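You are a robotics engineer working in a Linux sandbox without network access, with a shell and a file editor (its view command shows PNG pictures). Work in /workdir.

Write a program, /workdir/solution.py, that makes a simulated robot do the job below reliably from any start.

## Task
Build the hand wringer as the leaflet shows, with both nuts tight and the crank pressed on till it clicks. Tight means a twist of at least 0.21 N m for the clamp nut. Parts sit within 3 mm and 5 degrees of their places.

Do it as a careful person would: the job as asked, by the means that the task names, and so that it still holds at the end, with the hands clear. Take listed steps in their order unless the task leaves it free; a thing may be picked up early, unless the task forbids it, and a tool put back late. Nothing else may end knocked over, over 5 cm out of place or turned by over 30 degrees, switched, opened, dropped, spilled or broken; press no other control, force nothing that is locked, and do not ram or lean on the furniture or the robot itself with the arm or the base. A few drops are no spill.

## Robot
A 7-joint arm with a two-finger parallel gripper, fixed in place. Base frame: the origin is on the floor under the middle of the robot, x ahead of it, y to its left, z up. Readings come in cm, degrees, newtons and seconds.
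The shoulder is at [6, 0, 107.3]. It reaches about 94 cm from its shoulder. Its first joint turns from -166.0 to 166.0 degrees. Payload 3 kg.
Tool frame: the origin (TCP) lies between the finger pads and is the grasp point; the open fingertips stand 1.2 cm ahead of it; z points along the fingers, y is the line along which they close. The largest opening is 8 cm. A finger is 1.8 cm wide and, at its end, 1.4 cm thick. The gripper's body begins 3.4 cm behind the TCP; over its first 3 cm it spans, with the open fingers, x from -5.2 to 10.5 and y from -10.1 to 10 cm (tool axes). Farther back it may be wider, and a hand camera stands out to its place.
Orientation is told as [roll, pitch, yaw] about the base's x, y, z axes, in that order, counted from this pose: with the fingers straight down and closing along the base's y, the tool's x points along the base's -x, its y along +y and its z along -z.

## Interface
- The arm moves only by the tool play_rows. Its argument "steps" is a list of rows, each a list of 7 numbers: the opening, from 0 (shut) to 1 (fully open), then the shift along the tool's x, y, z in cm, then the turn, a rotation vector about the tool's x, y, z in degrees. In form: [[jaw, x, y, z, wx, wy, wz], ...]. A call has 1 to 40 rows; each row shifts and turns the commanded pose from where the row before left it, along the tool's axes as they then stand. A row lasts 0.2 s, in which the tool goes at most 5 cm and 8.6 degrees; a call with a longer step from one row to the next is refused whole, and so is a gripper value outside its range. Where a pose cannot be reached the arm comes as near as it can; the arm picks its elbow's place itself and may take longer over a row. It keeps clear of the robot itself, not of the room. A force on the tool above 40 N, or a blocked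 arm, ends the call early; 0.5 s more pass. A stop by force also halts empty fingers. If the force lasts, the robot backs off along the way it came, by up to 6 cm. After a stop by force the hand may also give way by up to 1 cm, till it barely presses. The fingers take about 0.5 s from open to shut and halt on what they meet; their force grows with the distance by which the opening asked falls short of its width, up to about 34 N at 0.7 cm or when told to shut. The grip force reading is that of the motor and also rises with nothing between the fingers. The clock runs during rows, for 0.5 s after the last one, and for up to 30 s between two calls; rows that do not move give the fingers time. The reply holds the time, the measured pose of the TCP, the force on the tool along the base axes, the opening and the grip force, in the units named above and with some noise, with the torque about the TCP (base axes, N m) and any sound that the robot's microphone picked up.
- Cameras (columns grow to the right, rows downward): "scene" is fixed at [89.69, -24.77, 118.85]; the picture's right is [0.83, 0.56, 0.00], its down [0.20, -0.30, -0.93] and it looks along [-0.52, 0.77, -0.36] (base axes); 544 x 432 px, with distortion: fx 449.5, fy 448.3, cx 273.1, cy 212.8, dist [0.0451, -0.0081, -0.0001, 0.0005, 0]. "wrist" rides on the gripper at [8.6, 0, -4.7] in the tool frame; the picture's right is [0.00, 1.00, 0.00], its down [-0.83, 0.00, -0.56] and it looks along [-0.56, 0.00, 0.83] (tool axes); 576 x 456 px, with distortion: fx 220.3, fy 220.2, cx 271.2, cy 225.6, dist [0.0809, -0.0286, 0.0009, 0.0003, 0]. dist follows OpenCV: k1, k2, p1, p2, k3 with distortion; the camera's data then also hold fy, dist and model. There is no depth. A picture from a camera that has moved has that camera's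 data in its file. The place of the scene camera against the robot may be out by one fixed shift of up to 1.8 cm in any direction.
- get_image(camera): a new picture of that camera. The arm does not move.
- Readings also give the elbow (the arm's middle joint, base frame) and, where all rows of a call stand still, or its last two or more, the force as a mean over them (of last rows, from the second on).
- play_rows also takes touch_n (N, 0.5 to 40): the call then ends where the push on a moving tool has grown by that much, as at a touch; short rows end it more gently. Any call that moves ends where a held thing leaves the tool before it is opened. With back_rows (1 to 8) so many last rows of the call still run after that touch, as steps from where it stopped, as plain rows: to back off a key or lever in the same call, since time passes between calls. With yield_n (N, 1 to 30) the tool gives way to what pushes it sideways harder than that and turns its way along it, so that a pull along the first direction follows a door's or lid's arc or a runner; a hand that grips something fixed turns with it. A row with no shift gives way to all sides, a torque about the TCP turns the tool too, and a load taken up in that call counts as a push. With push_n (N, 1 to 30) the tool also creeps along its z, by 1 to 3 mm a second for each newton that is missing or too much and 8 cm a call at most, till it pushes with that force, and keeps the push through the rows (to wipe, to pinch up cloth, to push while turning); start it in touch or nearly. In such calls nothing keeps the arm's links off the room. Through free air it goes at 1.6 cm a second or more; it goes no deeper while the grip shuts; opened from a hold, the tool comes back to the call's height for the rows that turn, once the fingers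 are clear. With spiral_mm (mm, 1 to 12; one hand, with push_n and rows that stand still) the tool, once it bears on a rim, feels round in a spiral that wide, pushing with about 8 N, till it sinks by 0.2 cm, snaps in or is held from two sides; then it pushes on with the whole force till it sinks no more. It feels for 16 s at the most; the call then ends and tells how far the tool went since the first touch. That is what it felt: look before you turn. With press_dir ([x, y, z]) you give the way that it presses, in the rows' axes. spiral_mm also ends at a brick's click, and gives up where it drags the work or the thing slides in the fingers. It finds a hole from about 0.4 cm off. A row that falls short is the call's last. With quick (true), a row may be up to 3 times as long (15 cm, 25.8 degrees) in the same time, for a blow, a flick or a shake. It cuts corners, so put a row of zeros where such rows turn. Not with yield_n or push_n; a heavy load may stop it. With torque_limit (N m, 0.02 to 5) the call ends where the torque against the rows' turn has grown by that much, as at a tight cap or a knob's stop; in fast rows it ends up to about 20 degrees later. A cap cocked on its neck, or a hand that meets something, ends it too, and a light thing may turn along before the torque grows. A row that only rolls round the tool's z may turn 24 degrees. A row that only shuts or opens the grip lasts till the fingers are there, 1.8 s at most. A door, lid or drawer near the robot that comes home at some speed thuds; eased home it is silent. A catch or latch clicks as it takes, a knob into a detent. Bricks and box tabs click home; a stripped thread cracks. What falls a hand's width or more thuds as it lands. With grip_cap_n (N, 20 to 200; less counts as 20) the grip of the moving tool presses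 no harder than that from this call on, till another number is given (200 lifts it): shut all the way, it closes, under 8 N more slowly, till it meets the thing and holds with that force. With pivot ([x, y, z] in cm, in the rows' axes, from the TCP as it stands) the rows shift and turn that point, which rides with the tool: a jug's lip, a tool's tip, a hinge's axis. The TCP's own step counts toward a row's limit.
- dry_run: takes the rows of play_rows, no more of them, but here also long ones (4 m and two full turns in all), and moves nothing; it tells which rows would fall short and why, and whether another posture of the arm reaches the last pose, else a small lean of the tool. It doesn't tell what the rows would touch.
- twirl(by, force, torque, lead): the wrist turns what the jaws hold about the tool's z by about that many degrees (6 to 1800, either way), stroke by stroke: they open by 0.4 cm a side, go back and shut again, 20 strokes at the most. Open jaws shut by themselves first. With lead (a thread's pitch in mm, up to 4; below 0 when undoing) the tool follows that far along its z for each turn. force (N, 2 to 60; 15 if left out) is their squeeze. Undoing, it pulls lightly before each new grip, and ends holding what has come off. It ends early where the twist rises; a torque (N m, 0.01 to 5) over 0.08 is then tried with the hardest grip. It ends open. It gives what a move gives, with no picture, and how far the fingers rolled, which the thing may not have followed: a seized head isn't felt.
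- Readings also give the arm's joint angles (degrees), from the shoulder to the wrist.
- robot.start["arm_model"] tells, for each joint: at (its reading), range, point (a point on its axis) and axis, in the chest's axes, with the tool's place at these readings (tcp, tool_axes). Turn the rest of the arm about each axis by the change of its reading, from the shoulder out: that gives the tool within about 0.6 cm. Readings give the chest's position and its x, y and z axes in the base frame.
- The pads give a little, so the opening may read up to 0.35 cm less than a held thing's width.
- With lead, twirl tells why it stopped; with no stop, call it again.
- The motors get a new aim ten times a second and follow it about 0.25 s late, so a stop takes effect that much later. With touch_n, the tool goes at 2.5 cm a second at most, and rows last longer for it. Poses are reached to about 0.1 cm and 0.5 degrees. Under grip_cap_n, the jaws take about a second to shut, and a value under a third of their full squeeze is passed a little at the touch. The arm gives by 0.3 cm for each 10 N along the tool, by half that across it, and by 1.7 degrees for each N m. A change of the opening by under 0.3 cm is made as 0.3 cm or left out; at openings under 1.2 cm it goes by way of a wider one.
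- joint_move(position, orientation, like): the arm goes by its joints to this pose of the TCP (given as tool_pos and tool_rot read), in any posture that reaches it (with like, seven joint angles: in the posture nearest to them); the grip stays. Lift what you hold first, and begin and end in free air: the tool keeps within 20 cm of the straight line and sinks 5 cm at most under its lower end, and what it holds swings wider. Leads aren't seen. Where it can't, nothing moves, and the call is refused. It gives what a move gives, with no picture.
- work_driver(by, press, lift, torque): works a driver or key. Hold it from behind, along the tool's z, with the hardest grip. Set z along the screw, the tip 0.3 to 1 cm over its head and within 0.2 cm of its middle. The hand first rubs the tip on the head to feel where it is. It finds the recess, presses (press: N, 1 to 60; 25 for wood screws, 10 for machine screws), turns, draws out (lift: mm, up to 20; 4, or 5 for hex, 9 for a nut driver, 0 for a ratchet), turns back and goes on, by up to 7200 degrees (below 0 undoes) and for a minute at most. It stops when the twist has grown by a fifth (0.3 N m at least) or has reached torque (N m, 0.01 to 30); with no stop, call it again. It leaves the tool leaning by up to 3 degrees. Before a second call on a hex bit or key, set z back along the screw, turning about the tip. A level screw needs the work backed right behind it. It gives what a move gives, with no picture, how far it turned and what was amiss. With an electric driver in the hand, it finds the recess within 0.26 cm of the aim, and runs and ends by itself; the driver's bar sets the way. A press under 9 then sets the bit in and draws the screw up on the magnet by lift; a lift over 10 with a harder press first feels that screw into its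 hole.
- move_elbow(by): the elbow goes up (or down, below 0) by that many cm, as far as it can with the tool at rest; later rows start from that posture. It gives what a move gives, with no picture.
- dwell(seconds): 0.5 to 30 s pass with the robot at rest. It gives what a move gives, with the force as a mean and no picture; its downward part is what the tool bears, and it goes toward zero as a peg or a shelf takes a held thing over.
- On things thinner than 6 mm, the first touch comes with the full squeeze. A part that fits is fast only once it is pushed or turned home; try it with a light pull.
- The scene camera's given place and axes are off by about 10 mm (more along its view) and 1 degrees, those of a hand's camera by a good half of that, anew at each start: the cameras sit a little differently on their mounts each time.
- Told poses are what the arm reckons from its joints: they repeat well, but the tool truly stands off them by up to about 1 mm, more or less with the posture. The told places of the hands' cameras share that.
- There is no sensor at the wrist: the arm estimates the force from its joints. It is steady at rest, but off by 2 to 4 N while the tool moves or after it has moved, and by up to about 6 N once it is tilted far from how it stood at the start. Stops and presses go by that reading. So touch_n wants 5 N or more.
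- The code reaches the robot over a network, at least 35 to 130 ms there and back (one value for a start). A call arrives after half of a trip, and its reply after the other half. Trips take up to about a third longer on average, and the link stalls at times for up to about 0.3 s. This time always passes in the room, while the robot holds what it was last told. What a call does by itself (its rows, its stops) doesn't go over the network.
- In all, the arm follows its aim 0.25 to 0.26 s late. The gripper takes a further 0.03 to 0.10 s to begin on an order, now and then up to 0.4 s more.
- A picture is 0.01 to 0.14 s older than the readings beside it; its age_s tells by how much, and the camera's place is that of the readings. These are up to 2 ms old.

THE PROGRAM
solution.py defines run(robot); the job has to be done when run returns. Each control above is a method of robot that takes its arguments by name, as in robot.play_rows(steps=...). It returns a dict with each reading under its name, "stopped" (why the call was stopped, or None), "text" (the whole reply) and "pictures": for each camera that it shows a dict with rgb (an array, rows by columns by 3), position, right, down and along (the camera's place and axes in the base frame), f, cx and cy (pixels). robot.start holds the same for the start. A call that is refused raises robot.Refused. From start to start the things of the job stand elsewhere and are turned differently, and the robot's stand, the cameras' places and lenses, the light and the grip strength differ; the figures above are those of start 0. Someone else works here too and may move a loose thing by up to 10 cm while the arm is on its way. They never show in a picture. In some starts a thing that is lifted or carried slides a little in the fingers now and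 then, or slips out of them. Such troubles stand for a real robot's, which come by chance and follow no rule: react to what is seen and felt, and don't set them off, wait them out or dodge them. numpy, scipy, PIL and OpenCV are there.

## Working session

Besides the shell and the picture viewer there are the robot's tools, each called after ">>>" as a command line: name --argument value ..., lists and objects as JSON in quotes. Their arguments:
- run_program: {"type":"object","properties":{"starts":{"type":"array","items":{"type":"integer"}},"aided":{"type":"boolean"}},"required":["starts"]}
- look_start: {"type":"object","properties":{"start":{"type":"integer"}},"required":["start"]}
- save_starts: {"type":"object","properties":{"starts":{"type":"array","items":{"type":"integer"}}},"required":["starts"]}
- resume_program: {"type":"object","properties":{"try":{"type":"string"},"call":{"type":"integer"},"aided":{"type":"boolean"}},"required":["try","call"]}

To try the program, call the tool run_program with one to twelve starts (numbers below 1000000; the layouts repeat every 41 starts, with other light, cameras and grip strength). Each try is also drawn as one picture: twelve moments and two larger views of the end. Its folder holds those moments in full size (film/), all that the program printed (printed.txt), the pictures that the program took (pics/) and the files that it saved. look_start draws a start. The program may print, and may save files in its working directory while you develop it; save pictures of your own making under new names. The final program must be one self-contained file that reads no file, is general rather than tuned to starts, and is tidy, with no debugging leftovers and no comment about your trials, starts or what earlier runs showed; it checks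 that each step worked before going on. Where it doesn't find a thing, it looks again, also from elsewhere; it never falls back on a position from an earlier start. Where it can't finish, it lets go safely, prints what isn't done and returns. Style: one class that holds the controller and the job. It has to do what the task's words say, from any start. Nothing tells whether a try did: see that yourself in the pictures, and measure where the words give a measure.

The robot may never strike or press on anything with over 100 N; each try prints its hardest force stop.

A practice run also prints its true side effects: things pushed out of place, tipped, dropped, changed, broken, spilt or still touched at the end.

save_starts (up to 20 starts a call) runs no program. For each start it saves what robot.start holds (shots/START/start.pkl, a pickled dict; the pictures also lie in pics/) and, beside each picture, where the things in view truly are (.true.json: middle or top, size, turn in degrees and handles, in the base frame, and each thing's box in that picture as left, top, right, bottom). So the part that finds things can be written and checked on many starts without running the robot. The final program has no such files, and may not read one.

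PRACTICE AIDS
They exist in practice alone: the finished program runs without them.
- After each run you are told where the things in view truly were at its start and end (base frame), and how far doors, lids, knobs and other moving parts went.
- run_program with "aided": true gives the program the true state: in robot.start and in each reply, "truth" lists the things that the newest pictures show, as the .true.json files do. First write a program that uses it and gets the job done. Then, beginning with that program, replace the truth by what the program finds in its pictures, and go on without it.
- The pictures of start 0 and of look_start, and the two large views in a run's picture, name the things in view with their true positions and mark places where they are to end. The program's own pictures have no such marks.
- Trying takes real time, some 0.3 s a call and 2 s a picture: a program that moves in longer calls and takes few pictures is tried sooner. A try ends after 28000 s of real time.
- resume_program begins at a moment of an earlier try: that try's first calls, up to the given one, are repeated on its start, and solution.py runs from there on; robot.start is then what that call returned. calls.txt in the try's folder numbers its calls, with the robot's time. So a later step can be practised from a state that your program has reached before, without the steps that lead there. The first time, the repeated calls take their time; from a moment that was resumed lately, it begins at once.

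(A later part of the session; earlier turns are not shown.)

```bash
cd /workdir && cat src/p0_geometry.py src/p1_models.py
```

```text
"""Builds the hand wringer of the leaflet. Lengths are in cm, angles in degrees."""
from collections import namedtuple
from contextlib import suppress
from copy import copy
from functools import lru_cache, partial
from itertools import chain, cycle, islice, product
from types import SimpleNamespace

import cv2
import numpy as np
from scipy.spatial import cKDTree
from scipy.spatial.transform import Rotation


# ---------------------------------------------------------------- poses and solids

def pose(point=(0, 0, 0), axes=None):
    T = np.eye(4)
    T[:3, 3] = point
    if axes is not None:
        T[:3, :3] = axes
    return T


def turn(vector):
    return cv2.Rodrigues(np.radians(np.asarray(vector, float)))[0]


def turn_of(axes):
    return np.degrees(cv2.Rodrigues(axes[:3, :3])[0][:, 0])


def shift(x=0, y=0, z=0):
    return pose((x, y, z))


def spin(x=0, y=0, z=0):
    return pose(axes=turn((x, y, z)))


def nudge(six):
    return pose(six[:3], turn(six[3:]))


def inverse(T):
    return pose(-T[:3, :3].T @ T[:3, 3], T[:3, :3].T)


def apply(T, points):
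    return np.asarray(points, float) @ T[:3, :3].T + T[:3, 3]


def apply_all(poses, points):
    poses = np.asarray(poses)
    return points @ poses[:, :3, :3].transpose(0, 2, 1) + poses[:, None, :3, 3]


def apart(A, B):
    """Distance and angle between two poses."""
    return np.linalg.norm(A[:3, 3] - B[:3, 3]), np.linalg.norm(turn_of(inverse(A) @ B))


def blend(A, B, share):
    axes = A[:3, :3] @ turn(share * turn_of(inverse(A) @ B))
    return pose(A[:3, 3] + share * (B[:3, 3] - A[:3, 3]), axes)


def straight(A, B):
    """Poses close together on the straight way from A to B."""
    distance, angle = apart(A, B)
    return [blend(A, B, share) for share in np.linspace(0, 1, 2 + int(max(distance / 2, angle / 7)))]


def lean(T):
    """How far the pose's z stands from the vertical, either way up."""
    return np.degrees(np.arccos(min(1, abs(T[2, 2]))))


def unit(v):
    return v / (np.linalg.norm(v, axis=-1, keepdims=True) + 1e-12)


def cross(a, b):
    return np.array([a[1] * b[2] - a[2] * b[1], a[2] * b[0] - a[0] * b[2], a[0] * b[1] - a[1] * b[0]])


def bearing(v):
    return np.degrees(np.arctan2(v[1], v[0]))


def wrap(angle, low=-180):
    return (angle - low) % 360 + low


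Solid = namedtuple("Solid", "round pose half paint")


def box(x, y, z, paint):
    spans = np.array([x, y, z], float)
    return Solid(False, pose(spans.mean(1)), np.abs(spans[:, 1] - spans[:, 0]) / 2, paint)


def rod(a, b, radius, paint):
    a, b = np.array(a, float), np.array(b, float)
    z = unit(b - a)
    x = unit(np.cross((0, 1, 0) if abs(z[1]) < 0.9 else (1, 0, 0), z))
    half = np.array([radius, radius, np.linalg.norm(b - a) / 2])
    return Solid(True, pose((a + b) / 2, np.c_[x, np.cross(z, x), z]), half, paint)


def placed(T, solids):
    return [Solid(s.round, T @ s.pose, s.half, s.paint) for s in solids]


def skin(solids, gap):
    """Points about `gap` apart on the surfaces of the solids."""
    clouds = []
    for s in solids:
        ticks = [np.linspace(-h, h, int(np.ceil(2 * h / gap)) + 1) for h in s.half]
        if s.round:
            a = np.linspace(0, 2 * np.pi, max(8, int(6.3 * s.half[0] / gap)), endpoint=False)
            rings = [(s.half[0], z) for z in ticks[2]]
            rings += [(s.half[0] / 2, z) for z in ticks[2][[0, -1]]]
            points = np.vstack([np.c_[r * np.cos(a), r * np.sin(a), z + 0 * a] for r, z in rings])
        else:
            points = np.stack(np.meshgrid(*ticks), -1).reshape(-1, 3)
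            points = points[(np.abs(points) > s.half - 1e-6).any(1)]
        clouds.append(apply(s.pose, points))
    return np.vstack(clouds)


def depth_outside(solid, points):
    """Signed distance of each point from the solid."""
    p = np.abs((points - solid.pose[:3, 3]) @ solid.pose[:3, :3])
    if solid.round:
        d = np.c_[np.hypot(p[:, 0], p[:, 1]), p[:, 2]] - solid.half[1:]
    else:
        d = p - solid.half
    return np.linalg.norm(np.maximum(d, 0), axis=1) + np.minimum(d.max(1), 0)


def lowest(solid):
    """The height of the solid's lowest point."""
    up = np.abs(solid.pose[2, :3]) * solid.half
    return solid.pose[2, 3] - (np.hypot(up[0], up[1]) + up[2] if solid.round else up.sum())


def cast(solids, eye, rays):
    """For each ray the index of the first solid that it meets (-1: none), and the distance."""
    reach, first = np.full(len(rays), np.inf), np.full(len(rays), -1)
    for i, s in enumerate(solids):
        p = (eye - s.pose[:3, 3]) @ s.pose[:3, :3]
        d = rays @ s.pose[:3, :3]
        d[np.abs(d) < 1e-9] = 1e-9
        a, b = (-s.half - p) / d, (s.half - p) / d
        enter, leave = np.minimum(a, b).max(1), np.maximum(a, b).min(1)
        if s.round:
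            aa, bb = (d[:, :2] ** 2).sum(1), d[:, :2] @ p[:2]
            root = np.sqrt(np.maximum(bb * bb - aa * (p[:2] @ p[:2] - s.half[0] ** 2), 0))
            enter, leave = np.maximum(enter, (-bb - root) / aa), np.minimum(leave, (root - bb) / aa)
        hit = (enter < leave) & (enter > 0) & (enter < reach)
        reach[hit], first[hit] = enter[hit], i
    return first, reach


def outline(solid, eye, gap):
    """Points and tangents of the outline that the solid shows to the eye."""
    e, h = (eye - solid.pose[:3, 3]) @ solid.pose[:3, :3], solid.half
    points, tangents, lines = [np.zeros((0, 3))], [np.zeros((0, 3))], []
    if solid.round:
        r, away = h[0], np.hypot(e[0], e[1])
        if away > r:
            for a in np.arctan2(e[1], e[0]) + np.array([1, -1]) * np.arccos(r / away):
                lines.append((np.array([r * np.cos(a), r * np.sin(a), 0]), 2))
        a = np.linspace(0, 2 * np.pi, max(8, int(6.3 * r / gap)), endpoint=False)
        c, s = np.cos(a), np.sin(a)
        for end in (1, -1):
            rim = (c * e[0] + s * e[1] > r) != (end * e[2] > h[2])
            points.append(np.c_[r * c, r * s, end * h[2] + 0 * a][rim])
            tangents.append(np.c_[-s, c, 0 * a][rim])
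    else:
        bevel = 0 if solid.paint == "pad" else min(0.08, h.min())
        for k, u, v in product(range(3), (1, -1), (1, -1)):
            i, j = (k + 1) % 3, (k + 2) % 3
            if (u * e[i] > h[i]) != (v * e[j] > h[j]):
                middle, out = np.zeros(3), np.zeros(3)
                middle[[i, j]] = u * (h[i] - bevel), v * (h[j] - bevel)
                out[[i, j]] = middle[j] - e[j], e[i] - middle[i]
                lines.append((middle + bevel * unit(out) * np.sign(out[i] * u + out[j] * v), k))
    for middle, k in lines:
        n = max(1, int(2 * h[k] / gap))
        along = np.eye(3)[k]
        points.append(middle + np.outer((np.arange(n) * 2 + 1) / n - 1, along * h[k]))
        tangents.append(np.tile(along, (n, 1)))
    return apply(solid.pose, np.vstack(points)), np.vstack(tangents) @ solid.pose[:3, :3].T



# ---------------------------------------------------------------- the kit and the robot
# The frame's axes: x along the rollers toward the crank, y toward the studs, z up from the table.

TABLE = 74.0
CHEEK, POST_TOP, SLOT_FOOT = 11.0, 17.2, 5.35
STUD_Y, STUD_TOP = 2.1, 19.8
DRIVE_Z, STUB_END = 8.37, 14.0
PITCH, TIGHT = 1.0, 0.33
SIDES = (1, -1)


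def block(half, flange_top, paint):
    flanges = [box((0.56 * k, 0.92 * k), (-1.5, 1.5), (0.3 - half, flange_top), paint) for k in SIDES]
    return [box((-0.57, 0.57), (-0.75, 0.75), (-half, half), paint), *flanges]


def roller(paint):
    steps = ((9.8, 1.9, paint), (10.3, 1.0, "steel"), (12.2, 0.75, "steel"))
    return [rod((-x, 0, 0), (x, 0, 0), r, p) for x, r, p in steps]


def cheek(side):
    return placed(shift(x=side * CHEEK), [
        box((-0.49, 0.49), (-3.39, -0.87), (1, POST_TOP), "green"),
        box((-0.49, 0.49), (0.87, 3.39), (1, POST_TOP), "green"),
        box((-0.49, 0.49), (-3.2, 3.2), (1, SLOT_FOOT), "green"),
        rod((0, STUD_Y, POST_TOP), (0, STUD_Y, STUD_TOP), 0.3, "steel")])


SHAPES = {
    "frame": [box((-13, 13), (-5.5, 5.5), (0, 1), "green"), *cheek(1), *cheek(-1),
              *placed(shift(z=3) @ spin(x=28), [box((-10.5, 10.5), (-3.7, 3.7), (-0.1, 0.1), "tray")])],
    "leaflet": [*placed(spin(x=54), [box((-21, 21), (0, 32.8), (-0.2, 0), "paper")]),
                box((-20, 20), (12, 19), (0, 15), "stand")],
    "rest": [box((-8.3, 8.3), (-0.7, 0.7), (0, 0.8), "rest"),
             *[box((6.6 * k, 8.3 * k), (-5.8, 5.8), (0, 1.4), "rest") for k in SIDES]],
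    "bronze block": block(1.1, 0.8, "bronze"),
    "drive roller": roller("cream") + [rod((12, 0, 0), (STUB_END, 0, 0), 0.58, "steel")],
    "top roller": roller("blue"),
    "pressure block": block(0.9, 0.9, "red") + [rod((0, 0, 0), (0, 0, z), r, "red")
                                                for z, r in ((1.72, 0.45), (1.9, 0.3))],
    "spring": [rod((0, 0, -0.97), (0, 0, 0.97), 0.73, "wire"), rod((0, 0, -1.2), (0, 0, 1.2), 0.02, "axis")],
    "beam": [box((-12.5, 12.5), (-2.3, 2.3), (-0.6, 0.6), "wood")],
    "nut": [rod((0, 0, -0.3), (0, 0, 0.8), 1.44, "black"), rod((0, 0, -0.8), (0, 0, -0.3), 0.9, "black")],
    "crank": [rod((2.55, 5.6, 0), (6.4, 5.6, 0), 1.0, "red"), rod((2.28, 5.6, 0), (6.68, 5.6, 0), 0.7, "red"),
              box((1.7, 2.22), (0, 6.3), (-0.7, 0.7), "green"), rod((0, 0, 0), (2.2, 0, 0), 1.0, "green")],
}
SKINS = {name: skin(solids, 1.0 if name == "leaflet" else 0.5) for name, solids in SHAPES.items()}
SIZES = {name: np.linalg.norm(points[:, :2], axis=1).max() for name, points in SKINS.items()}

# A pinch: a point of the part, the part's axis along which the jaws shut, the width there, and how far
# the TCP stays behind that point.
Pinch = namedtuple("Pinch", "point axis width back")
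Kind = namedtuple("Kind", [
    "count",
    "pinches",
    "twins",    # the turns that leave it looking the same
    "seat",     # where it belongs, in the frame's axes
    "lean",     # how far the hand may lean when it puts it there
    "mouth",    # how far short of its seat it can first catch on a rim
    "entered",  # how far short of its seat it counts as being in
    "sure",     # the share of its outline that has to fit from afar
    "close",    # the same from close by
    "alike",    # the share of its paint that has to show
    "slid"])    # the least slide in the fingers that a picture can tell

SAME, HALF_TURN = [np.eye(4)], [np.eye(4), spin(z=180)]
ROUND = [spin(z=angle) for angle in range(0, 360, 15)]
ROLLED = [spin(x=angle) for angle in (0, 11, -11)]
MIDDLE = (0, 0, 0)
BLOCK_PINCHES = [Pinch(MIDDLE, 0, 1.9, 0.8), Pinch(MIDDLE, 1, 3.0, 0.6)]
ROLLER_PINCHES = [Pinch((k * x, 0, 0), 1, 3.8, 0) for x in (1.8, 3.2, 4.6) for k in SIDES]
BEAM_PINCHES = [Pinch((x, 0, 0), 1, 4.6, 0.7) for x in (0, -3, 3, -5, 5, -7.5, 7.5)]
CRANK_PINCHES = [Pinch((5.1, 5.6, 0), 1, 2.0, 0), Pinch((1.93, 2.9, 0), 0, 0.5, 0.3),
                 Pinch((1.1, 0, 0), 0, 2.2, 0.3), Pinch((0.7, 0, 0), 1, 2.0, 0.3)]
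KINDS = {
    "bronze block": Kind(2, BLOCK_PINCHES + [Pinch(MIDDLE, 2, 2.2, 0.6)], HALF_TURN + [spin(x=180), spin(y=180)],
                         (CHEEK, 0, 6.5), 52, 11.8, 10.8, 0.4, 0.65, 0.6, 0.3),
    "drive roller": Kind(1, ROLLER_PINCHES, ROLLED, (0, 0, DRIVE_Z), 22, 9.3, 0.3, 0.42, 0.3, 0.3, 0.2),
    "top roller": Kind(1, ROLLER_PINCHES, ROLLED + [spin(z=180) @ way for way in ROLLED],
                       (0, 0, 12.12), 22, 5.6, 0.3, 0.6, 0.6, 0.6, 0.2),
    "pressure block": Kind(2, BLOCK_PINCHES, HALF_TURN, (CHEEK, 0, 13.8), 52, 4.3, 3.3, 0.45, 0.68, 0.6, 0.3),
    "spring": Kind(2, [Pinch(MIDDLE, 0, 1.5, 0.8)], ROUND + [spin(x=180) @ way for way in ROUND],
                   (CHEEK, 0, 15.9), 52, 1.0, 0.75, 0.38, 0.35, 0.4, 0.7),
    "beam": Kind(1, BEAM_PINCHES, SAME + [spin(y=180)], (0, 1.02, 17.9), 22, 2.5, 0.3, 0.62, 0.5, 0.5, 0.2),
    "nut": Kind(2, [Pinch(MIDDLE, 0, 3.0, 0.7), Pinch(MIDDLE, 2, 1.6, 0.6)], ROUND,
                (CHEEK, STUD_Y, 19.3), 3, 1.3, 0.9, 0.48, 0.42, 0.6, 0.3),
    "crank": Kind(1, CRANK_PINCHES, SAME, (12.3, 0, DRIVE_Z), 60, 1.7, 1.2, 0.62, 0.6, 0.6, 0.15),
}


def resting(name, *turns):
    """The ways in which the part can lie on the table, the most upright first."""
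    ways = [spin(*way) for way in (MIDDLE, *turns)]
    return [shift(z=-min(map(lowest, placed(way, SHAPES[name])))) @ way for way in ways]


ASLANT, ON_END, ON_FACE, OVER = (0, 39, 0), (90, 0, 0), (0, 90, 0), (180, 0, 0)
RESTING = {
    "top roller": [shift(z=2.7)] + resting("top roller"),
    "drive roller": [shift(z=2.7)] + resting("drive roller"),
    "beam": resting("beam", ON_END),
    "crank": resting("crank", OVER),
    "bronze block": resting("bronze block", ASLANT, ON_END, ON_FACE),
    "pressure block": resting("pressure block", ASLANT, ON_END, ON_FACE, (140, 0, 0)),
    "nut": resting("nut", (43, 0, 0), ON_END, OVER),
    "spring": resting("spring", ON_END),
}
BEAM_HOLES = [(side * CHEEK, 1.09, 0.55) for side in SIDES]
STEPS = [(name, side) for name, kind in KINDS.items() for side in SIDES[:kind.count]]

# Views for the hand camera: the point looked at, the heading from the frame's y, the dip and the distance.
SURVEY = [((-3, 0, 6), -65, 62, 32), ((-32, -2, 0), -15, 75, 40), ((0, 6, 4), 0, 85, 33),
          ((22, -4, 0), 10, 75, 38), ((3, 0, 6), 75, 62, 32)]
WIDER_SURVEY = [((x, y, 0), heading, 75, 36) for x, y, heading in (
    (0, -18, 20), (28, -14, 60), (36, 8, 40), (18, 10, 70), (-18, 10, -60), (-38, 8, -30), (-30, -16, -50))]

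DOWN = np.diag([-1.0, 1.0, -1.0])
CAMERA = pose((8.59, 0, -4.7), turn((0, -34.18, 0)) @ turn((0, 0, 90)))
PALM = [box((-1.9, 1.9), (-10.1, 10.0), (-6.4, -3.4), "hand"),
        box((-2.4, 2.4), (-10.2, 10.1), (-10.4, -6.4), "hand"),
        box((-5.2, -2), (-2.1, 2.1), (-8.2, -4.4), "hand"),
        *placed(CAMERA, [box((-1.3, 1.3), (-1.25, 1.25), (-3.1, -0.7), "hand")]),
        rod((9, 0, -6.9), (2.5, 0, -10), 0.65, "hand"),
        box((-3.2, 3.2), (-9.2, 0), (-14.5, -10.4), "hand"),
        box((-1.2, 1.2), (0, 10.8), (-12.5, -8), "hand"),
        rod((0, 0, -8), (0, 0, -10), 3.3, "hand"),
        rod((0, 0, -10), (0, 0, -26), 4.5, "hand")]
FOREARM = [rod((0, 2, 0), (0, 12.6, 0), 5.5, "arm"), rod((0, 0, -26), (0, 0, -17), 5.6, "arm"),
           rod((0, 8, -19), (0, 9.5, -3), 3.8, "arm")]
WRIST = [rod((0, -4.7, 0), (0, 5, 0), 5.0, "arm"), box((-8.8, 0), (-4.7, 4.6), (-4.8, 4.8), "arm")]
HOVER, OPEN_AIR = (0, 0, 6), 40
ELBOWS = (0, 30, -30, 60, -60, 85, -85)
SEARCH = [0.14 * np.array([0.866 * i, j + i / 2]) for i, j in product(range(-3, 4), repeat=2) if abs(i + j) < 4]
MARGINS = {"pad": 0.1, "finger": 0.1, "hand": 0.25, "arm": 0.9}


@lru_cache
def fingers(width):
    solids = []
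    for k in SIDES:
        solids += placed(shift(y=k * width / 2), [
            box((-0.88, 0.88), (0, 0.85 * k), (-0.45, 1.15), "pad"),
            box((-0.88, 0.88), (0.85 * k, 1.42 * k), (-0.45, 1.15), "finger"),
            *placed(shift(0, 1.42 * k, -0.45) @ spin(x=26 * k), [box((-1, 1), (-0.9 * k, 0), (-2.7, 0), "finger")]),
            box((-1.05, 1.05), (1.2 * k, 2.65 * k), (-3.4, -2.8), "finger")])
    return solids


@lru_cache(8)
def cloud_of(places):
    """A search tree of the points on the things with these names and flattened poses."""
    return cKDTree(np.vstack([np.zeros((1, 3))] + [apply(np.reshape(T, (4, 4)), SKINS[name]) for name, T in places]))


def thing(name, T, seen=True):
    return SimpleNamespace(name=name, pose=T, loose=name in KINDS, seen=seen, moves=0)


def shape_of(item):
    return placed(item.pose, SHAPES[item.name])
```

```bash
cd /workdir && cat src/p2_pictures.py src/p3_arm.py
```

```text
# ---------------------------------------------------------------- pictures

def through_lens(view, xy):
    k1, k2, p1, p2, k3 = view.dist
    x, y = xy[..., 0], xy[..., 1]
    r = x * x + y * y
    gain = 1 + r * (k1 + r * (k2 + r * k3))
    return np.stack([x * gain + 2 * p1 * x * y + p2 * (r + 2 * x * x),
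                     y * gain + p1 * (r + 2 * y * y) + 2 * p2 * x * y], -1)


def project(view, points, camera=None):
    camera = view.pose if camera is None else camera
    q = (np.asarray(points, float) - camera[:3, 3]) @ camera[:3, :3]
    xy = q[..., :2] / np.maximum(q[..., 2:], 1e-3)
    outside = (xy ** 2).sum(-1, keepdims=True) > 2.6
    return np.where(outside, 9 * unit(xy), through_lens(view, xy)) * view.focal + view.centre


def rays_at(view, pixels):
    seen = (np.asarray(pixels, float) - view.centre) / view.focal
    xy = seen.copy()
    for _ in range(7):
        xy = np.clip(xy + seen - through_lens(view, xy), -1.4, 1.4)
    return unit(np.concatenate([xy, np.ones_like(xy[..., :1])], -1) @ view.pose[:3, :3].T)


def on_level(view, pixels, height):
    """Where the pixels' rays meet the level plane at that height."""
    rays, eye = rays_at(view, pixels), view.pose[:3, 3]
    return eye + rays * (height - eye[2]) / np.minimum(rays[..., 2:], -1e-3)


def in_picture(view, pixels, margin=5):
    size = np.array(view.rgb.shape[1::-1])
    return ((pixels > margin) & (pixels < size - 1 - margin)).all(-1)


def sample(image, pixels):
    """The image's values at fractional pixels; 0 outside it."""
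    flat = np.clip(pixels.reshape(-1, 2), -9, 9999).astype(np.float32)
    grid = np.vstack([flat, np.zeros((-len(flat) % 512 or 512, 2), np.float32)]).reshape(-1, 512, 2)
    values = cv2.remap(image, grid, None, cv2.INTER_LINEAR)
    return values.reshape(-1, *image.shape[2:])[:len(flat)].reshape(pixels.shape[:-1] + image.shape[2:])


def ramp(x, zero, one):
    return np.clip((x - zero) / (one - zero), 0, 1)


def tones(rgb):
    """Logarithms of red over green, of green over blue and of the brightness."""
    r, g, b = np.moveaxis(cv2.GaussianBlur(rgb, (0, 0), 0.7) + 6, -1, 0)
    return np.dstack([np.log(r / g), np.log(g / b), np.log((r + g + b) / 3)])


def greyness(rg, gb, zero, one):
    return ramp(gb + 0.5 * rg, zero, one) * ramp(rg, -0.24, -0.15) * ramp(rg, 0.2, 0.1)


# How much a pixel looks like each paint, from 0 to 1, by its tones counted from the table's.
PAINTS = {
    "green": lambda rg, gb, light: ramp(rg, -0.14, -0.32) * ramp(gb, -0.3, -0.18),
    "red": lambda rg, gb, light: ramp(rg - 0.5 * gb, 0.3, 0.6),
    "blue": lambda rg, gb, light: ramp(gb, -0.22, -0.4) * ramp(rg, -0.12, -0.25),
    "bronze": lambda rg, gb, light: (ramp(gb + 0.5 * rg + 0.12 * np.minimum(light, 0), 0.12, 0.36)
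                                     * ramp(rg - gb, 0.3, 0.1)),
    "black": lambda rg, gb, light: (ramp(light, -0.4, -0.75) * ramp(np.abs(rg + 0.05), 0.25, 0.15)
                                    * ramp(gb, 0.06, -0.02) * ramp(gb, -0.44, -0.32)),
    "wood": lambda rg, gb, light: ramp(rg + gb, 0.07, 0.17) * ramp(rg - gb, 0.35, 0.2),
    "cream": lambda rg, gb, light: greyness(rg, gb, -0.012, -0.05) * ramp(light, -0.7, -0.4),
    "steel": lambda rg, gb, light: greyness(rg, gb, -0.04, -0.1),
    "wire": lambda rg, gb, light: greyness(rg, gb, -0.03, -0.08),
    "paper": lambda rg, gb, light: greyness(rg, gb, -0.04, -0.1),
    "bright": lambda rg, gb, light: 3.5 * np.maximum(light, -0.45),
}


def likeness(view, paint):
    if paint not in view.masks:
        view.masks[paint] = PAINTS[paint](*np.moveaxis(tones(view.rgb) - view.table, -1, 0)).astype(np.float32)
    return view.masks[paint]


def covered(view, solids):
    """The pixels that the solids cover, with a small rim."""
    mask = np.zeros(view.rgb.shape[:2], np.uint8)
    for s in solids:
        points = skin([s], 2.5)
        points = points[(points - view.pose[:3, 3]) @ view.pose[:3, 2] > 0.5]
        if len(points):
            cv2.fillConvexPoly(mask, cv2.convexHull(np.rint(project(view, points)).astype(np.int32)), 1)
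    return cv2.dilate(mask, np.ones((5, 5))) > 0


def patches(view, paint, known):
    """The borders of the patches of that paint which neither the hand nor a known solid explains."""
    mask = ((likeness(view, paint) > 0.5) & ~covered(view, view.hand + known)).astype(np.uint8)
    mask = cv2.morphologyEx(mask, cv2.MORPH_CLOSE, np.ones((3, 3)))
    borders = cv2.findContours(mask, cv2.RETR_LIST, cv2.CHAIN_APPROX_NONE)[0]
    return [border[:, 0] for border in borders if cv2.contourArea(border, True) < -6]


def filled(view, solids, poses):
    """For each pose, how well the picture shows the solids' paints where they would then be."""
    shares = []
    for paint in {s.paint for s in solids} & set(PAINTS):
        points = skin([s for s in solids if s.paint == paint], 0.8)
        pixels = project(view, apply_all(poses, points[::1 + len(points) // 90]))
        shares.append(sample(likeness(view, paint), pixels).mean(1))
    return np.mean(shares, 0)


def painted(view, solids, others):
    """How much like the first solid's paint each pixel looks in which a solid of that paint should show."""
    own = [s for s in solids if s.paint == solids[0].paint]
    near = covered(view, own)
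    pixels = np.argwhere(near)[:, ::-1]
    mask = np.zeros(near.shape, np.uint8)
    if len(pixels):
        everything = own + [s for s in solids if s.paint != solids[0].paint] + [*others, *view.hand]
        first = cast(everything, view.pose[:3, 3], rays_at(view, pixels))[0]
        mask[near] = (0 <= first) & (first < len(own))
    return likeness(view, solids[0].paint)[cv2.erode(mask, np.ones((3, 3))) > 0]


def visible_outline(view, solids, others):
    """Outline points of the solids that nothing hides, their pixels, normals and paints."""
    eye = view.pose[:3, 3]
    points, tangents, owners = [], [], []
    for i, s in enumerate(solids):
        if s.paint in PAINTS:
            p, t = outline(s, eye, 3 * np.linalg.norm(s.pose[:3, 3] - eye) / view.focal[0])
            shown = in_picture(view, project(view, p), 7)
            points.append(p[shown]), tangents.append(t[shown]), owners.append(np.full(shown.sum(), i))
    points, tangents, owners = np.vstack(points), np.vstack(tangents), np.concatenate(owners)
    pixels = project(view, points)
    normals = unit(project(view, points + 0.01 * tangents) - pixels)[:, ::-1] * (1, -1)
    middles = np.array([s.pose[:3, 3] for s in solids])[owners]
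    outward = pixels - project(view, points + 0.02 * (middles - points))
    normals *= np.sign((outward * normals).sum(1))[:, None]
    everything = list(solids) + list(others)
    names = np.array([s.paint for s in everything] + [""])
    probes = np.vstack([pixels + step * normals for step in (-1.5, 1.0, 2.5)])
    first, reach = (a.reshape(3, -1) for a in cast(everything, eye, rays_at(view, probes)))
    behind = reach[1:] > np.linalg.norm(points - eye, axis=1) - 0.3
    free = (first[0] == owners) & (behind & (names[first[1:]] != names[owners])).all(0)
    return points[free], pixels[free], normals[free], names[owners[free]]


def find_edges(view, paint, pixels, normals, reach):
    """Where the paint ends along each normal, to a fraction of a pixel, and whether it does."""
    steps = np.arange(-reach - 3, reach + 3.01, 0.5)
    line = pixels[:, None] + steps[None, :, None] * normals[:, None]
    band = np.stack([line + k * (normals[:, ::-1] * (1, -1))[:, None] for k in (-1, 0, 1)])
    alike = sample(likeness(view, "bright" if paint == "cream" else paint), band).mean(0)
    colours = sample(view.rgb, band).mean(0)
    k, rows = np.arange(6, len(steps) - 6), np.arange(len(pixels))
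    drop = sum(alike[:, k - d] - alike[:, k + d] for d in (2, 3, 4)) / 3
    best = (drop * (1 - 0.3 * (steps[k] / reach) ** 2)).argmax(1)
    found, at = drop[rows, best] > 0.45, k[best]
    for _ in range(2):
        window = colours[rows[:, None], at[:, None] + np.arange(-4, 5)]
        change = window[:, 0] - window[:, -1]
        contrast = (change ** 2).sum(1) + 1e-6
        share = np.clip(((window - window[:, -1:]) * change[:, None]).sum(2) / contrast[:, None], 0, 1)
        offset = steps[at] - 2.25 + share.sum(1) / 2
        at = np.clip(np.rint((offset - steps[0]) * 2).astype(int), 4, len(steps) - 5)
    edges = pixels + offset[:, None] * normals
    return edges, found & (contrast > 15 ** 2) & in_picture(view, edges, 3)


def match_outline(view, solids, others, reach):
    """Model points, their edges in the picture with normals, and how many were looked for."""
    points, pixels, normals, names = visible_outline(view, solids, [*others, *view.hand])
    found = np.zeros(len(points), bool)
    for paint in set(names):
        m = names == paint
        pixels[m], found[m] = find_edges(view, paint, pixels[m], normals[m], reach)
    return points[found], pixels[found], normals[found], len(points)


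def solve(misfit, start, sigma, scale):
    """Robust least squares on pixel errors, with parameters that lie about `sigma` from zero."""
    x, sigma = np.array(start, float), np.asarray(sigma, float)
    for _ in range(2):
        error = misfit(x)
        slopes = np.stack([(misfit(x + 1e-3 * e) - error) / 1e-3 for e in np.eye(len(x))], 1)
        change = np.zeros(len(x))
        for width in scale * np.array([3, 2, 1.3, 1, 1]):
            weights = 1 / (1 + ((error + slopes @ change) / width) ** 2) / (2 * scale) ** 2
            normal = slopes.T @ (slopes * weights[:, None]) + np.diag(sigma ** -2)
            change = -np.linalg.solve(normal, slopes.T @ (error * weights) + x / sigma ** 2)
        x += change
    return x



class WringerJob:
    """The controller and the job. A step that does not work out raises RuntimeError."""

    def __init__(self, robot):
        self.robot = robot
        self.arm = robot.start["arm_model"]
        self.chest = np.array(robot.start["chest position"], float)
        self.shoulder = self.chest + self.arm["point"][0]
        points, axes = np.array(self.arm["point"], float), unit(np.array(self.arm["axis"], float))
        self.hinges = np.dstack([np.c_[points, np.ones(7)], np.c_[axes, np.zeros(7)]])
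        self.twists = np.array([np.r_[np.c_[np.cross(np.eye(3), a), np.cross(p, a)], np.zeros((1, 4))]
                                for p, a in zip(points, axes)])
        self.flange = pose(self.arm["tcp"], np.array(self.arm["tool_axes"]).T)
        self.jaw = 8.0
        self.mount = np.eye(4)
        self.table, self.table_tone = TABLE, None
        self.frame, self.things = None, []
        self.held, self.in_hand, self.way_back = None, None, None
        self.awkward, self.clicked = [], False
        self.cloud, self.ground = cloud_of(()), None
        self.random = np.random.default_rng(0)
        self.sync(robot.start)

    # ------------------------------------------------------------ the arm's geometry

    def forward(self, joints):
        """The tool's pose, and a point and the axis of each joint, at these joint angles."""
        angles = np.radians(np.subtract(joints, self.arm["at"]))[:, None, None]
        links = [pose(self.chest)]
        for T in np.eye(4) + np.sin(angles) * self.twists + (1 - np.cos(angles)) * (self.twists @ self.twists):
            links.append(links[-1] @ T)
        points, axes = (np.array(links[:7])[:, :3] @ self.hinges).transpose(2, 0, 1)
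        return links[7] @ self.flange, points, axes

    def follow(self, joints, T, margin=4, elbow_fixed=False):
        """The joint angles that the arm takes from `joints` to reach T, or None near its limits."""
        q = np.array(joints, float)
        for _ in range(25):
            tool, points, axes = self.forward(q)
            error = np.concatenate([T[:3, 3] - tool[:3, 3], 0.4 * turn_of(T[:3, :3] @ tool[:3, :3].T)])
            if np.linalg.norm(error) < 0.05:
                low, high = np.array(self.arm["range"]).T
                return q if (q > low + margin).all() and (q < high - margin).all() and q[3] > 28 + margin else None
            slopes = np.vstack([np.radians(cross(axes.T, (tool[:3, 3] - points).T)), 0.4 * axes.T])
            slopes[:, 2] *= not elbow_fixed
            change = np.linalg.solve(slopes.T @ slopes + 1e-4 * np.eye(7), slopes.T @ error)
            q += change * min(1, 25 / np.abs(change).max())
        return None

    def posture(self, T, elbow=0):
        """Joint angles with the elbow on top, swung by about that angle, that reach T well, or None."""
        c = self.polar(T)
        if np.linalg.norm(apply(T, (0, 0, -20.7)) - self.shoulder) > 81:
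            return None
        return self.follow([c[0] - 0.7 * elbow, c[1] - 35, elbow, 170 - 1.1 * c[1], 0, 60, -c[5]], T, 6, True)

    def polar(self, T):
        """A pose as bearing from the shoulder, radius, height, lean (two angles) and twist."""
        way = T[:3, 3] - self.shoulder
        R = turn((0, 0, -bearing(way))) @ T[:3, :3] @ DOWN
        tilt = unit(np.cross((0, 0, 1), R[:, 2])) * np.degrees(np.arccos(np.clip(R[2, 2], -1, 1)))
        twist = wrap(turn_of(turn(-tilt) @ R)[2], -135)
        return np.array([bearing(way), np.hypot(way[0], way[1]), T[2, 3], tilt[0], tilt[1], twist])

    def swing(self, start, goal):
        """Poses from start to goal round the shoulder, the wrist turning the way that it can."""
        a, b = self.polar(start), self.polar(goal)
        n = 2 + int(max(apart(start, goal)[0] / 2.5, np.abs(b - a)[3:].max() / 8))
        return [shift(*self.shoulder[:2]) @ spin(z=c[0])
                @ pose((c[1], 0, c[2]), turn((c[3], c[4], 0)) @ turn((0, 0, c[5])) @ DOWN)
                for c in np.linspace(a, b, n)]

    def raised(self, T, height, inward):
        rise = max(0, height - T[2, 3])
        return shift(*(rise * inward * unit(self.shoulder[:2] - T[:2, 3])), rise) @ T

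    # ------------------------------------------------------------ keeping clear

    def map_room(self, without=None):
        """Notes where everything stands, for the checks that follow."""
        things = [t for t in self.things if t.seen and t is not without and t is not self.held]
        self.cloud = cloud_of(tuple((t.name, tuple(t.pose.flat)) for t in things))

    def gap(self, solids):
        """The least room, beyond their margins, between the solids and the table or anything on it."""
        margins = np.array([MARGINS.get(s.paint, 0) for s in solids])
        middles = np.array([s.pose[:3, 3] for s in solids])
        sizes = np.linalg.norm([s.half for s in solids], axis=1) + margins
        least = min([3.0] + [lowest(solids[i]) - self.table - margins[i]
                             for i in np.flatnonzero(middles[:, 2] - sizes < self.table + 3)])
        bounds = self.cloud.query(middles, distance_upper_bound=sizes.max() + 3)[0] - sizes
        for i in np.argsort(bounds):
            if bounds[i] < least:
                near = self.cloud.data[self.cloud.query_ball_point(middles[i], sizes[i] + least, return_sorted=False)]
                least = depth_outside(solids[i], near).min(initial=least + margins[i]) - margins[i]
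        return least

    def body(self, joints, on_tool=()):
        """The solids of the hand and the arm, with more that are given in the tool's axes."""
        tool, points, axes = self.forward(joints)
        solids = placed(tool, [*PALM, *on_tool])
        for axis, link in ((axes[4], FOREARM), (axes[6], WRIST)):
            solids += placed(pose(points[5], np.array([cross(axes[5], axis), axes[5], axis]).T), link)
        return solids

    def arm_gap(self, joints, jaw, load=()):
        return self.gap(self.body(joints, [*fingers(jaw), *load]))

    def trace(self, joints, path, jaw, load=(), spare=0.0, slack=0.0):
        """The joint angles at the path's end, or None if the arm can't follow it and keep clear.

        Away from the path's ends it keeps `spare` more room; `slack` is what may be missing anywhere."""
        marks = np.r_[0, np.cumsum([max(d, a / 6) for d, a in map(apart, path, path[1:])])]
        for T, mark in zip(path[1:], marks[1:]):
            joints = self.follow(joints, T, 4 - 8 * slack)
            wanted = np.clip(0.15 * min(mark, marks[-1] - mark) - 0.3, 0, spare) - slack
            if joints is None or self.arm_gap(joints, jaw, load) < wanted:
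                return None
        return joints

    def way_up(self, joints, start, jaw, load=(), slack=0.0):
        """A clear path from the pose up to where nothing stands, and the joint angles there; or None."""
        for first, inward in product((0, 9, 18), (0, 0.35, 0.7, -0.45)):
            corner = shift(z=first) @ start
            path = straight(start, corner) + straight(corner, self.raised(corner, self.table + OPEN_AIR, inward))
            end = self.trace(joints, path, jaw, load, 0.8, slack) if inward or not first else None
            if end is not None:
                return path, end
        return None

    # ------------------------------------------------------------ moving

    def read(self, reply):
        axes = Rotation.from_euler("xyz", reply["tool_rot"], degrees=True).as_matrix() @ DOWN
        self.reply, self.tool, self.width = reply, pose(reply["tool_pos"], axes), reply["width"]
        self.joints = np.array(reply["joint angles"], float)
        self.clicked |= any(word in str(reply.get("heard")) for word in ("snap", "click"))

    def sync(self, reply):
        """Reads a reply after which the arm aims at where it stands."""
        self.read(reply)
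        self.aim = self.tool

    def play(self, poses, **options):
        """Runs one row per pose; tells why the arm stopped early, or None."""
        for i in range(0, len(poses), 40):
            rows = []
            for T in poses[i:i + 40]:
                step, self.aim = inverse(self.aim) @ T, T
                rows.append([float(v) for v in (self.jaw / 8, *step[:3, 3], *turn_of(step))])
            self.read(self.robot.play_rows(steps=rows, **options))
            distance, angle = apart(self.aim, self.tool)
            stopped = self.reply["stopped"] or (distance > 1.5 and "the arm fell short") or None
            strayed = stopped or distance > 0.4 or angle > 1.5 or set(options) - {"touch_n"}
            self.aim = self.tool if strayed else blend(self.aim, self.tool, 0.15)
            if stopped:
                return stopped
        return None

    @staticmethod
    def paced(path, speed):
        """Rows' poses along a path of close poses: at most `speed` cm a row, easing in and out."""
        marks = np.r_[0, np.cumsum([max(d / speed, a / min(8, 4 * speed), 1e-6)
                                    for d, a in map(apart, path, path[1:])])]
        if marks[-1] < 1e-3:
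            return []
        n = int(np.ceil(marks[-1])) + (2 if marks[-1] > 1.5 and speed > 0.5 else 0)
        weights = np.minimum(1, np.minimum(np.arange(n) + 0.5, n - 0.5 - np.arange(n)) / (2 if speed > 0.5 else 0.5))
        at = np.interp(np.cumsum(weights) / weights.sum() * marks[-1], marks, np.arange(len(path)))
        index = np.minimum(at.astype(int), len(path) - 2)
        return [blend(path[i], path[i + 1], a - i) for i, a in zip(index, at)]

    def line(self, goal, speed=1.5):
        """Goes straight through free air."""
        self.go([self.aim, goal], speed=speed)

    def feel(self, goal, speed=0.3, force=6):
        """Goes straight and slowly; tells whether it touched something on the way."""
        start, way = self.aim, (goal - self.aim)[:3, 3]
        stopped = self.play(self.paced([start, goal], speed), touch_n=force)
        if stopped and "as much as was asked" not in stopped:
            raise RuntimeError(stopped)
        if stopped:
            self.aim = blend(start, goal, (self.tool - start)[:3, 3] @ way / (way @ way))
        return bool(stopped)

    def set_jaw(self, opening):
        self.jaw = float(np.clip(opening, 0, 8))
        self.play([self.aim] * 3)

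    def go(self, *paths, speed=2.4):
        stopped = self.play([T for path in paths for T in self.paced(path, speed)])
        if stopped:
            raise RuntimeError(stopped)

    def load(self):
        return placed(self.in_hand, SHAPES[self.held.name]) if self.held else []

    def travel(self, goal, like, then=None):
        """Goes to the goal by the lowest clear way, in a posture that can go straight on to `then`.

        Where no low way gives such a posture, it goes high up and changes to the posture `like` there."""
        self.map_room()
        jaw, load = self.width if self.held else self.jaw, self.load()
        low = max(self.aim[2, 3], goal[2, 3])
        for height, inward in product(np.arange(low, max(low + 1, self.table + OPEN_AIR), 4), (0, 0.35, 0.7)):
            a, b = self.raised(self.aim, height, inward), self.raised(goal, height, inward)
            legs = [straight(self.aim, a), self.swing(a, b), straight(b, goal)]
            end = self.trace(self.joints, sum(legs, []), max(jaw, self.width), load, 2.0, 0.05)
            if end is not None:
                onward = then is None or self.trace(end, straight(goal, then), jaw) is not None
                if onward and abs(end[2] - like[2]) < 35 and self.way_up(end, goal, jaw, load):
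                    return self.go(*legs)
                break
        out, back = (next(filter(None, (self.way_up(*where, jaw, load, slack) for slack in (0, 0.15, 0.4))), None)
                     for where in ((self.joints, self.aim), (like, goal)))
        if not (out and back):
            raise RuntimeError("no clear way")
        self.go(out[0])
        self.change_posture(back[1])
        if self.trace(self.joints, back[0][::-1], jaw, load, slack=0.5) is None:
            raise RuntimeError("the arm did not take the posture")
        return self.go(back[0][::-1])

    def change_posture(self, joints):
        """Goes to these joint angles, by way of a high pose if the direct way is tight."""
        if min(self.arm_gap(q, self.width, self.load()) for q in np.linspace(self.joints, joints, 15)) < 2.9:
            high = shift(*self.shoulder[:2]) @ spin(z=self.polar(self.aim)[0]) @ pose((48, 0, self.table + 55), DOWN)
            self.go_by_joints(self.posture(high))
        self.go_by_joints(joints)

    def go_by_joints(self, joints, splits=3):
        """Where the robot refuses to go in one move, it goes in halves."""
        T = self.forward(joints)[0]
        angles = Rotation.from_matrix(T[:3, :3] @ DOWN).as_euler("xyz", degrees=True)
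        try:
            self.sync(self.robot.joint_move(position=T[:3, 3].tolist(), orientation=angles.tolist(),
                                            like=joints.tolist()))
        except self.robot.Refused:
            if not splits:
                raise
            self.go_by_joints((self.joints + joints) / 2, splits - 1)
            self.go_by_joints(joints, splits - 1)
```

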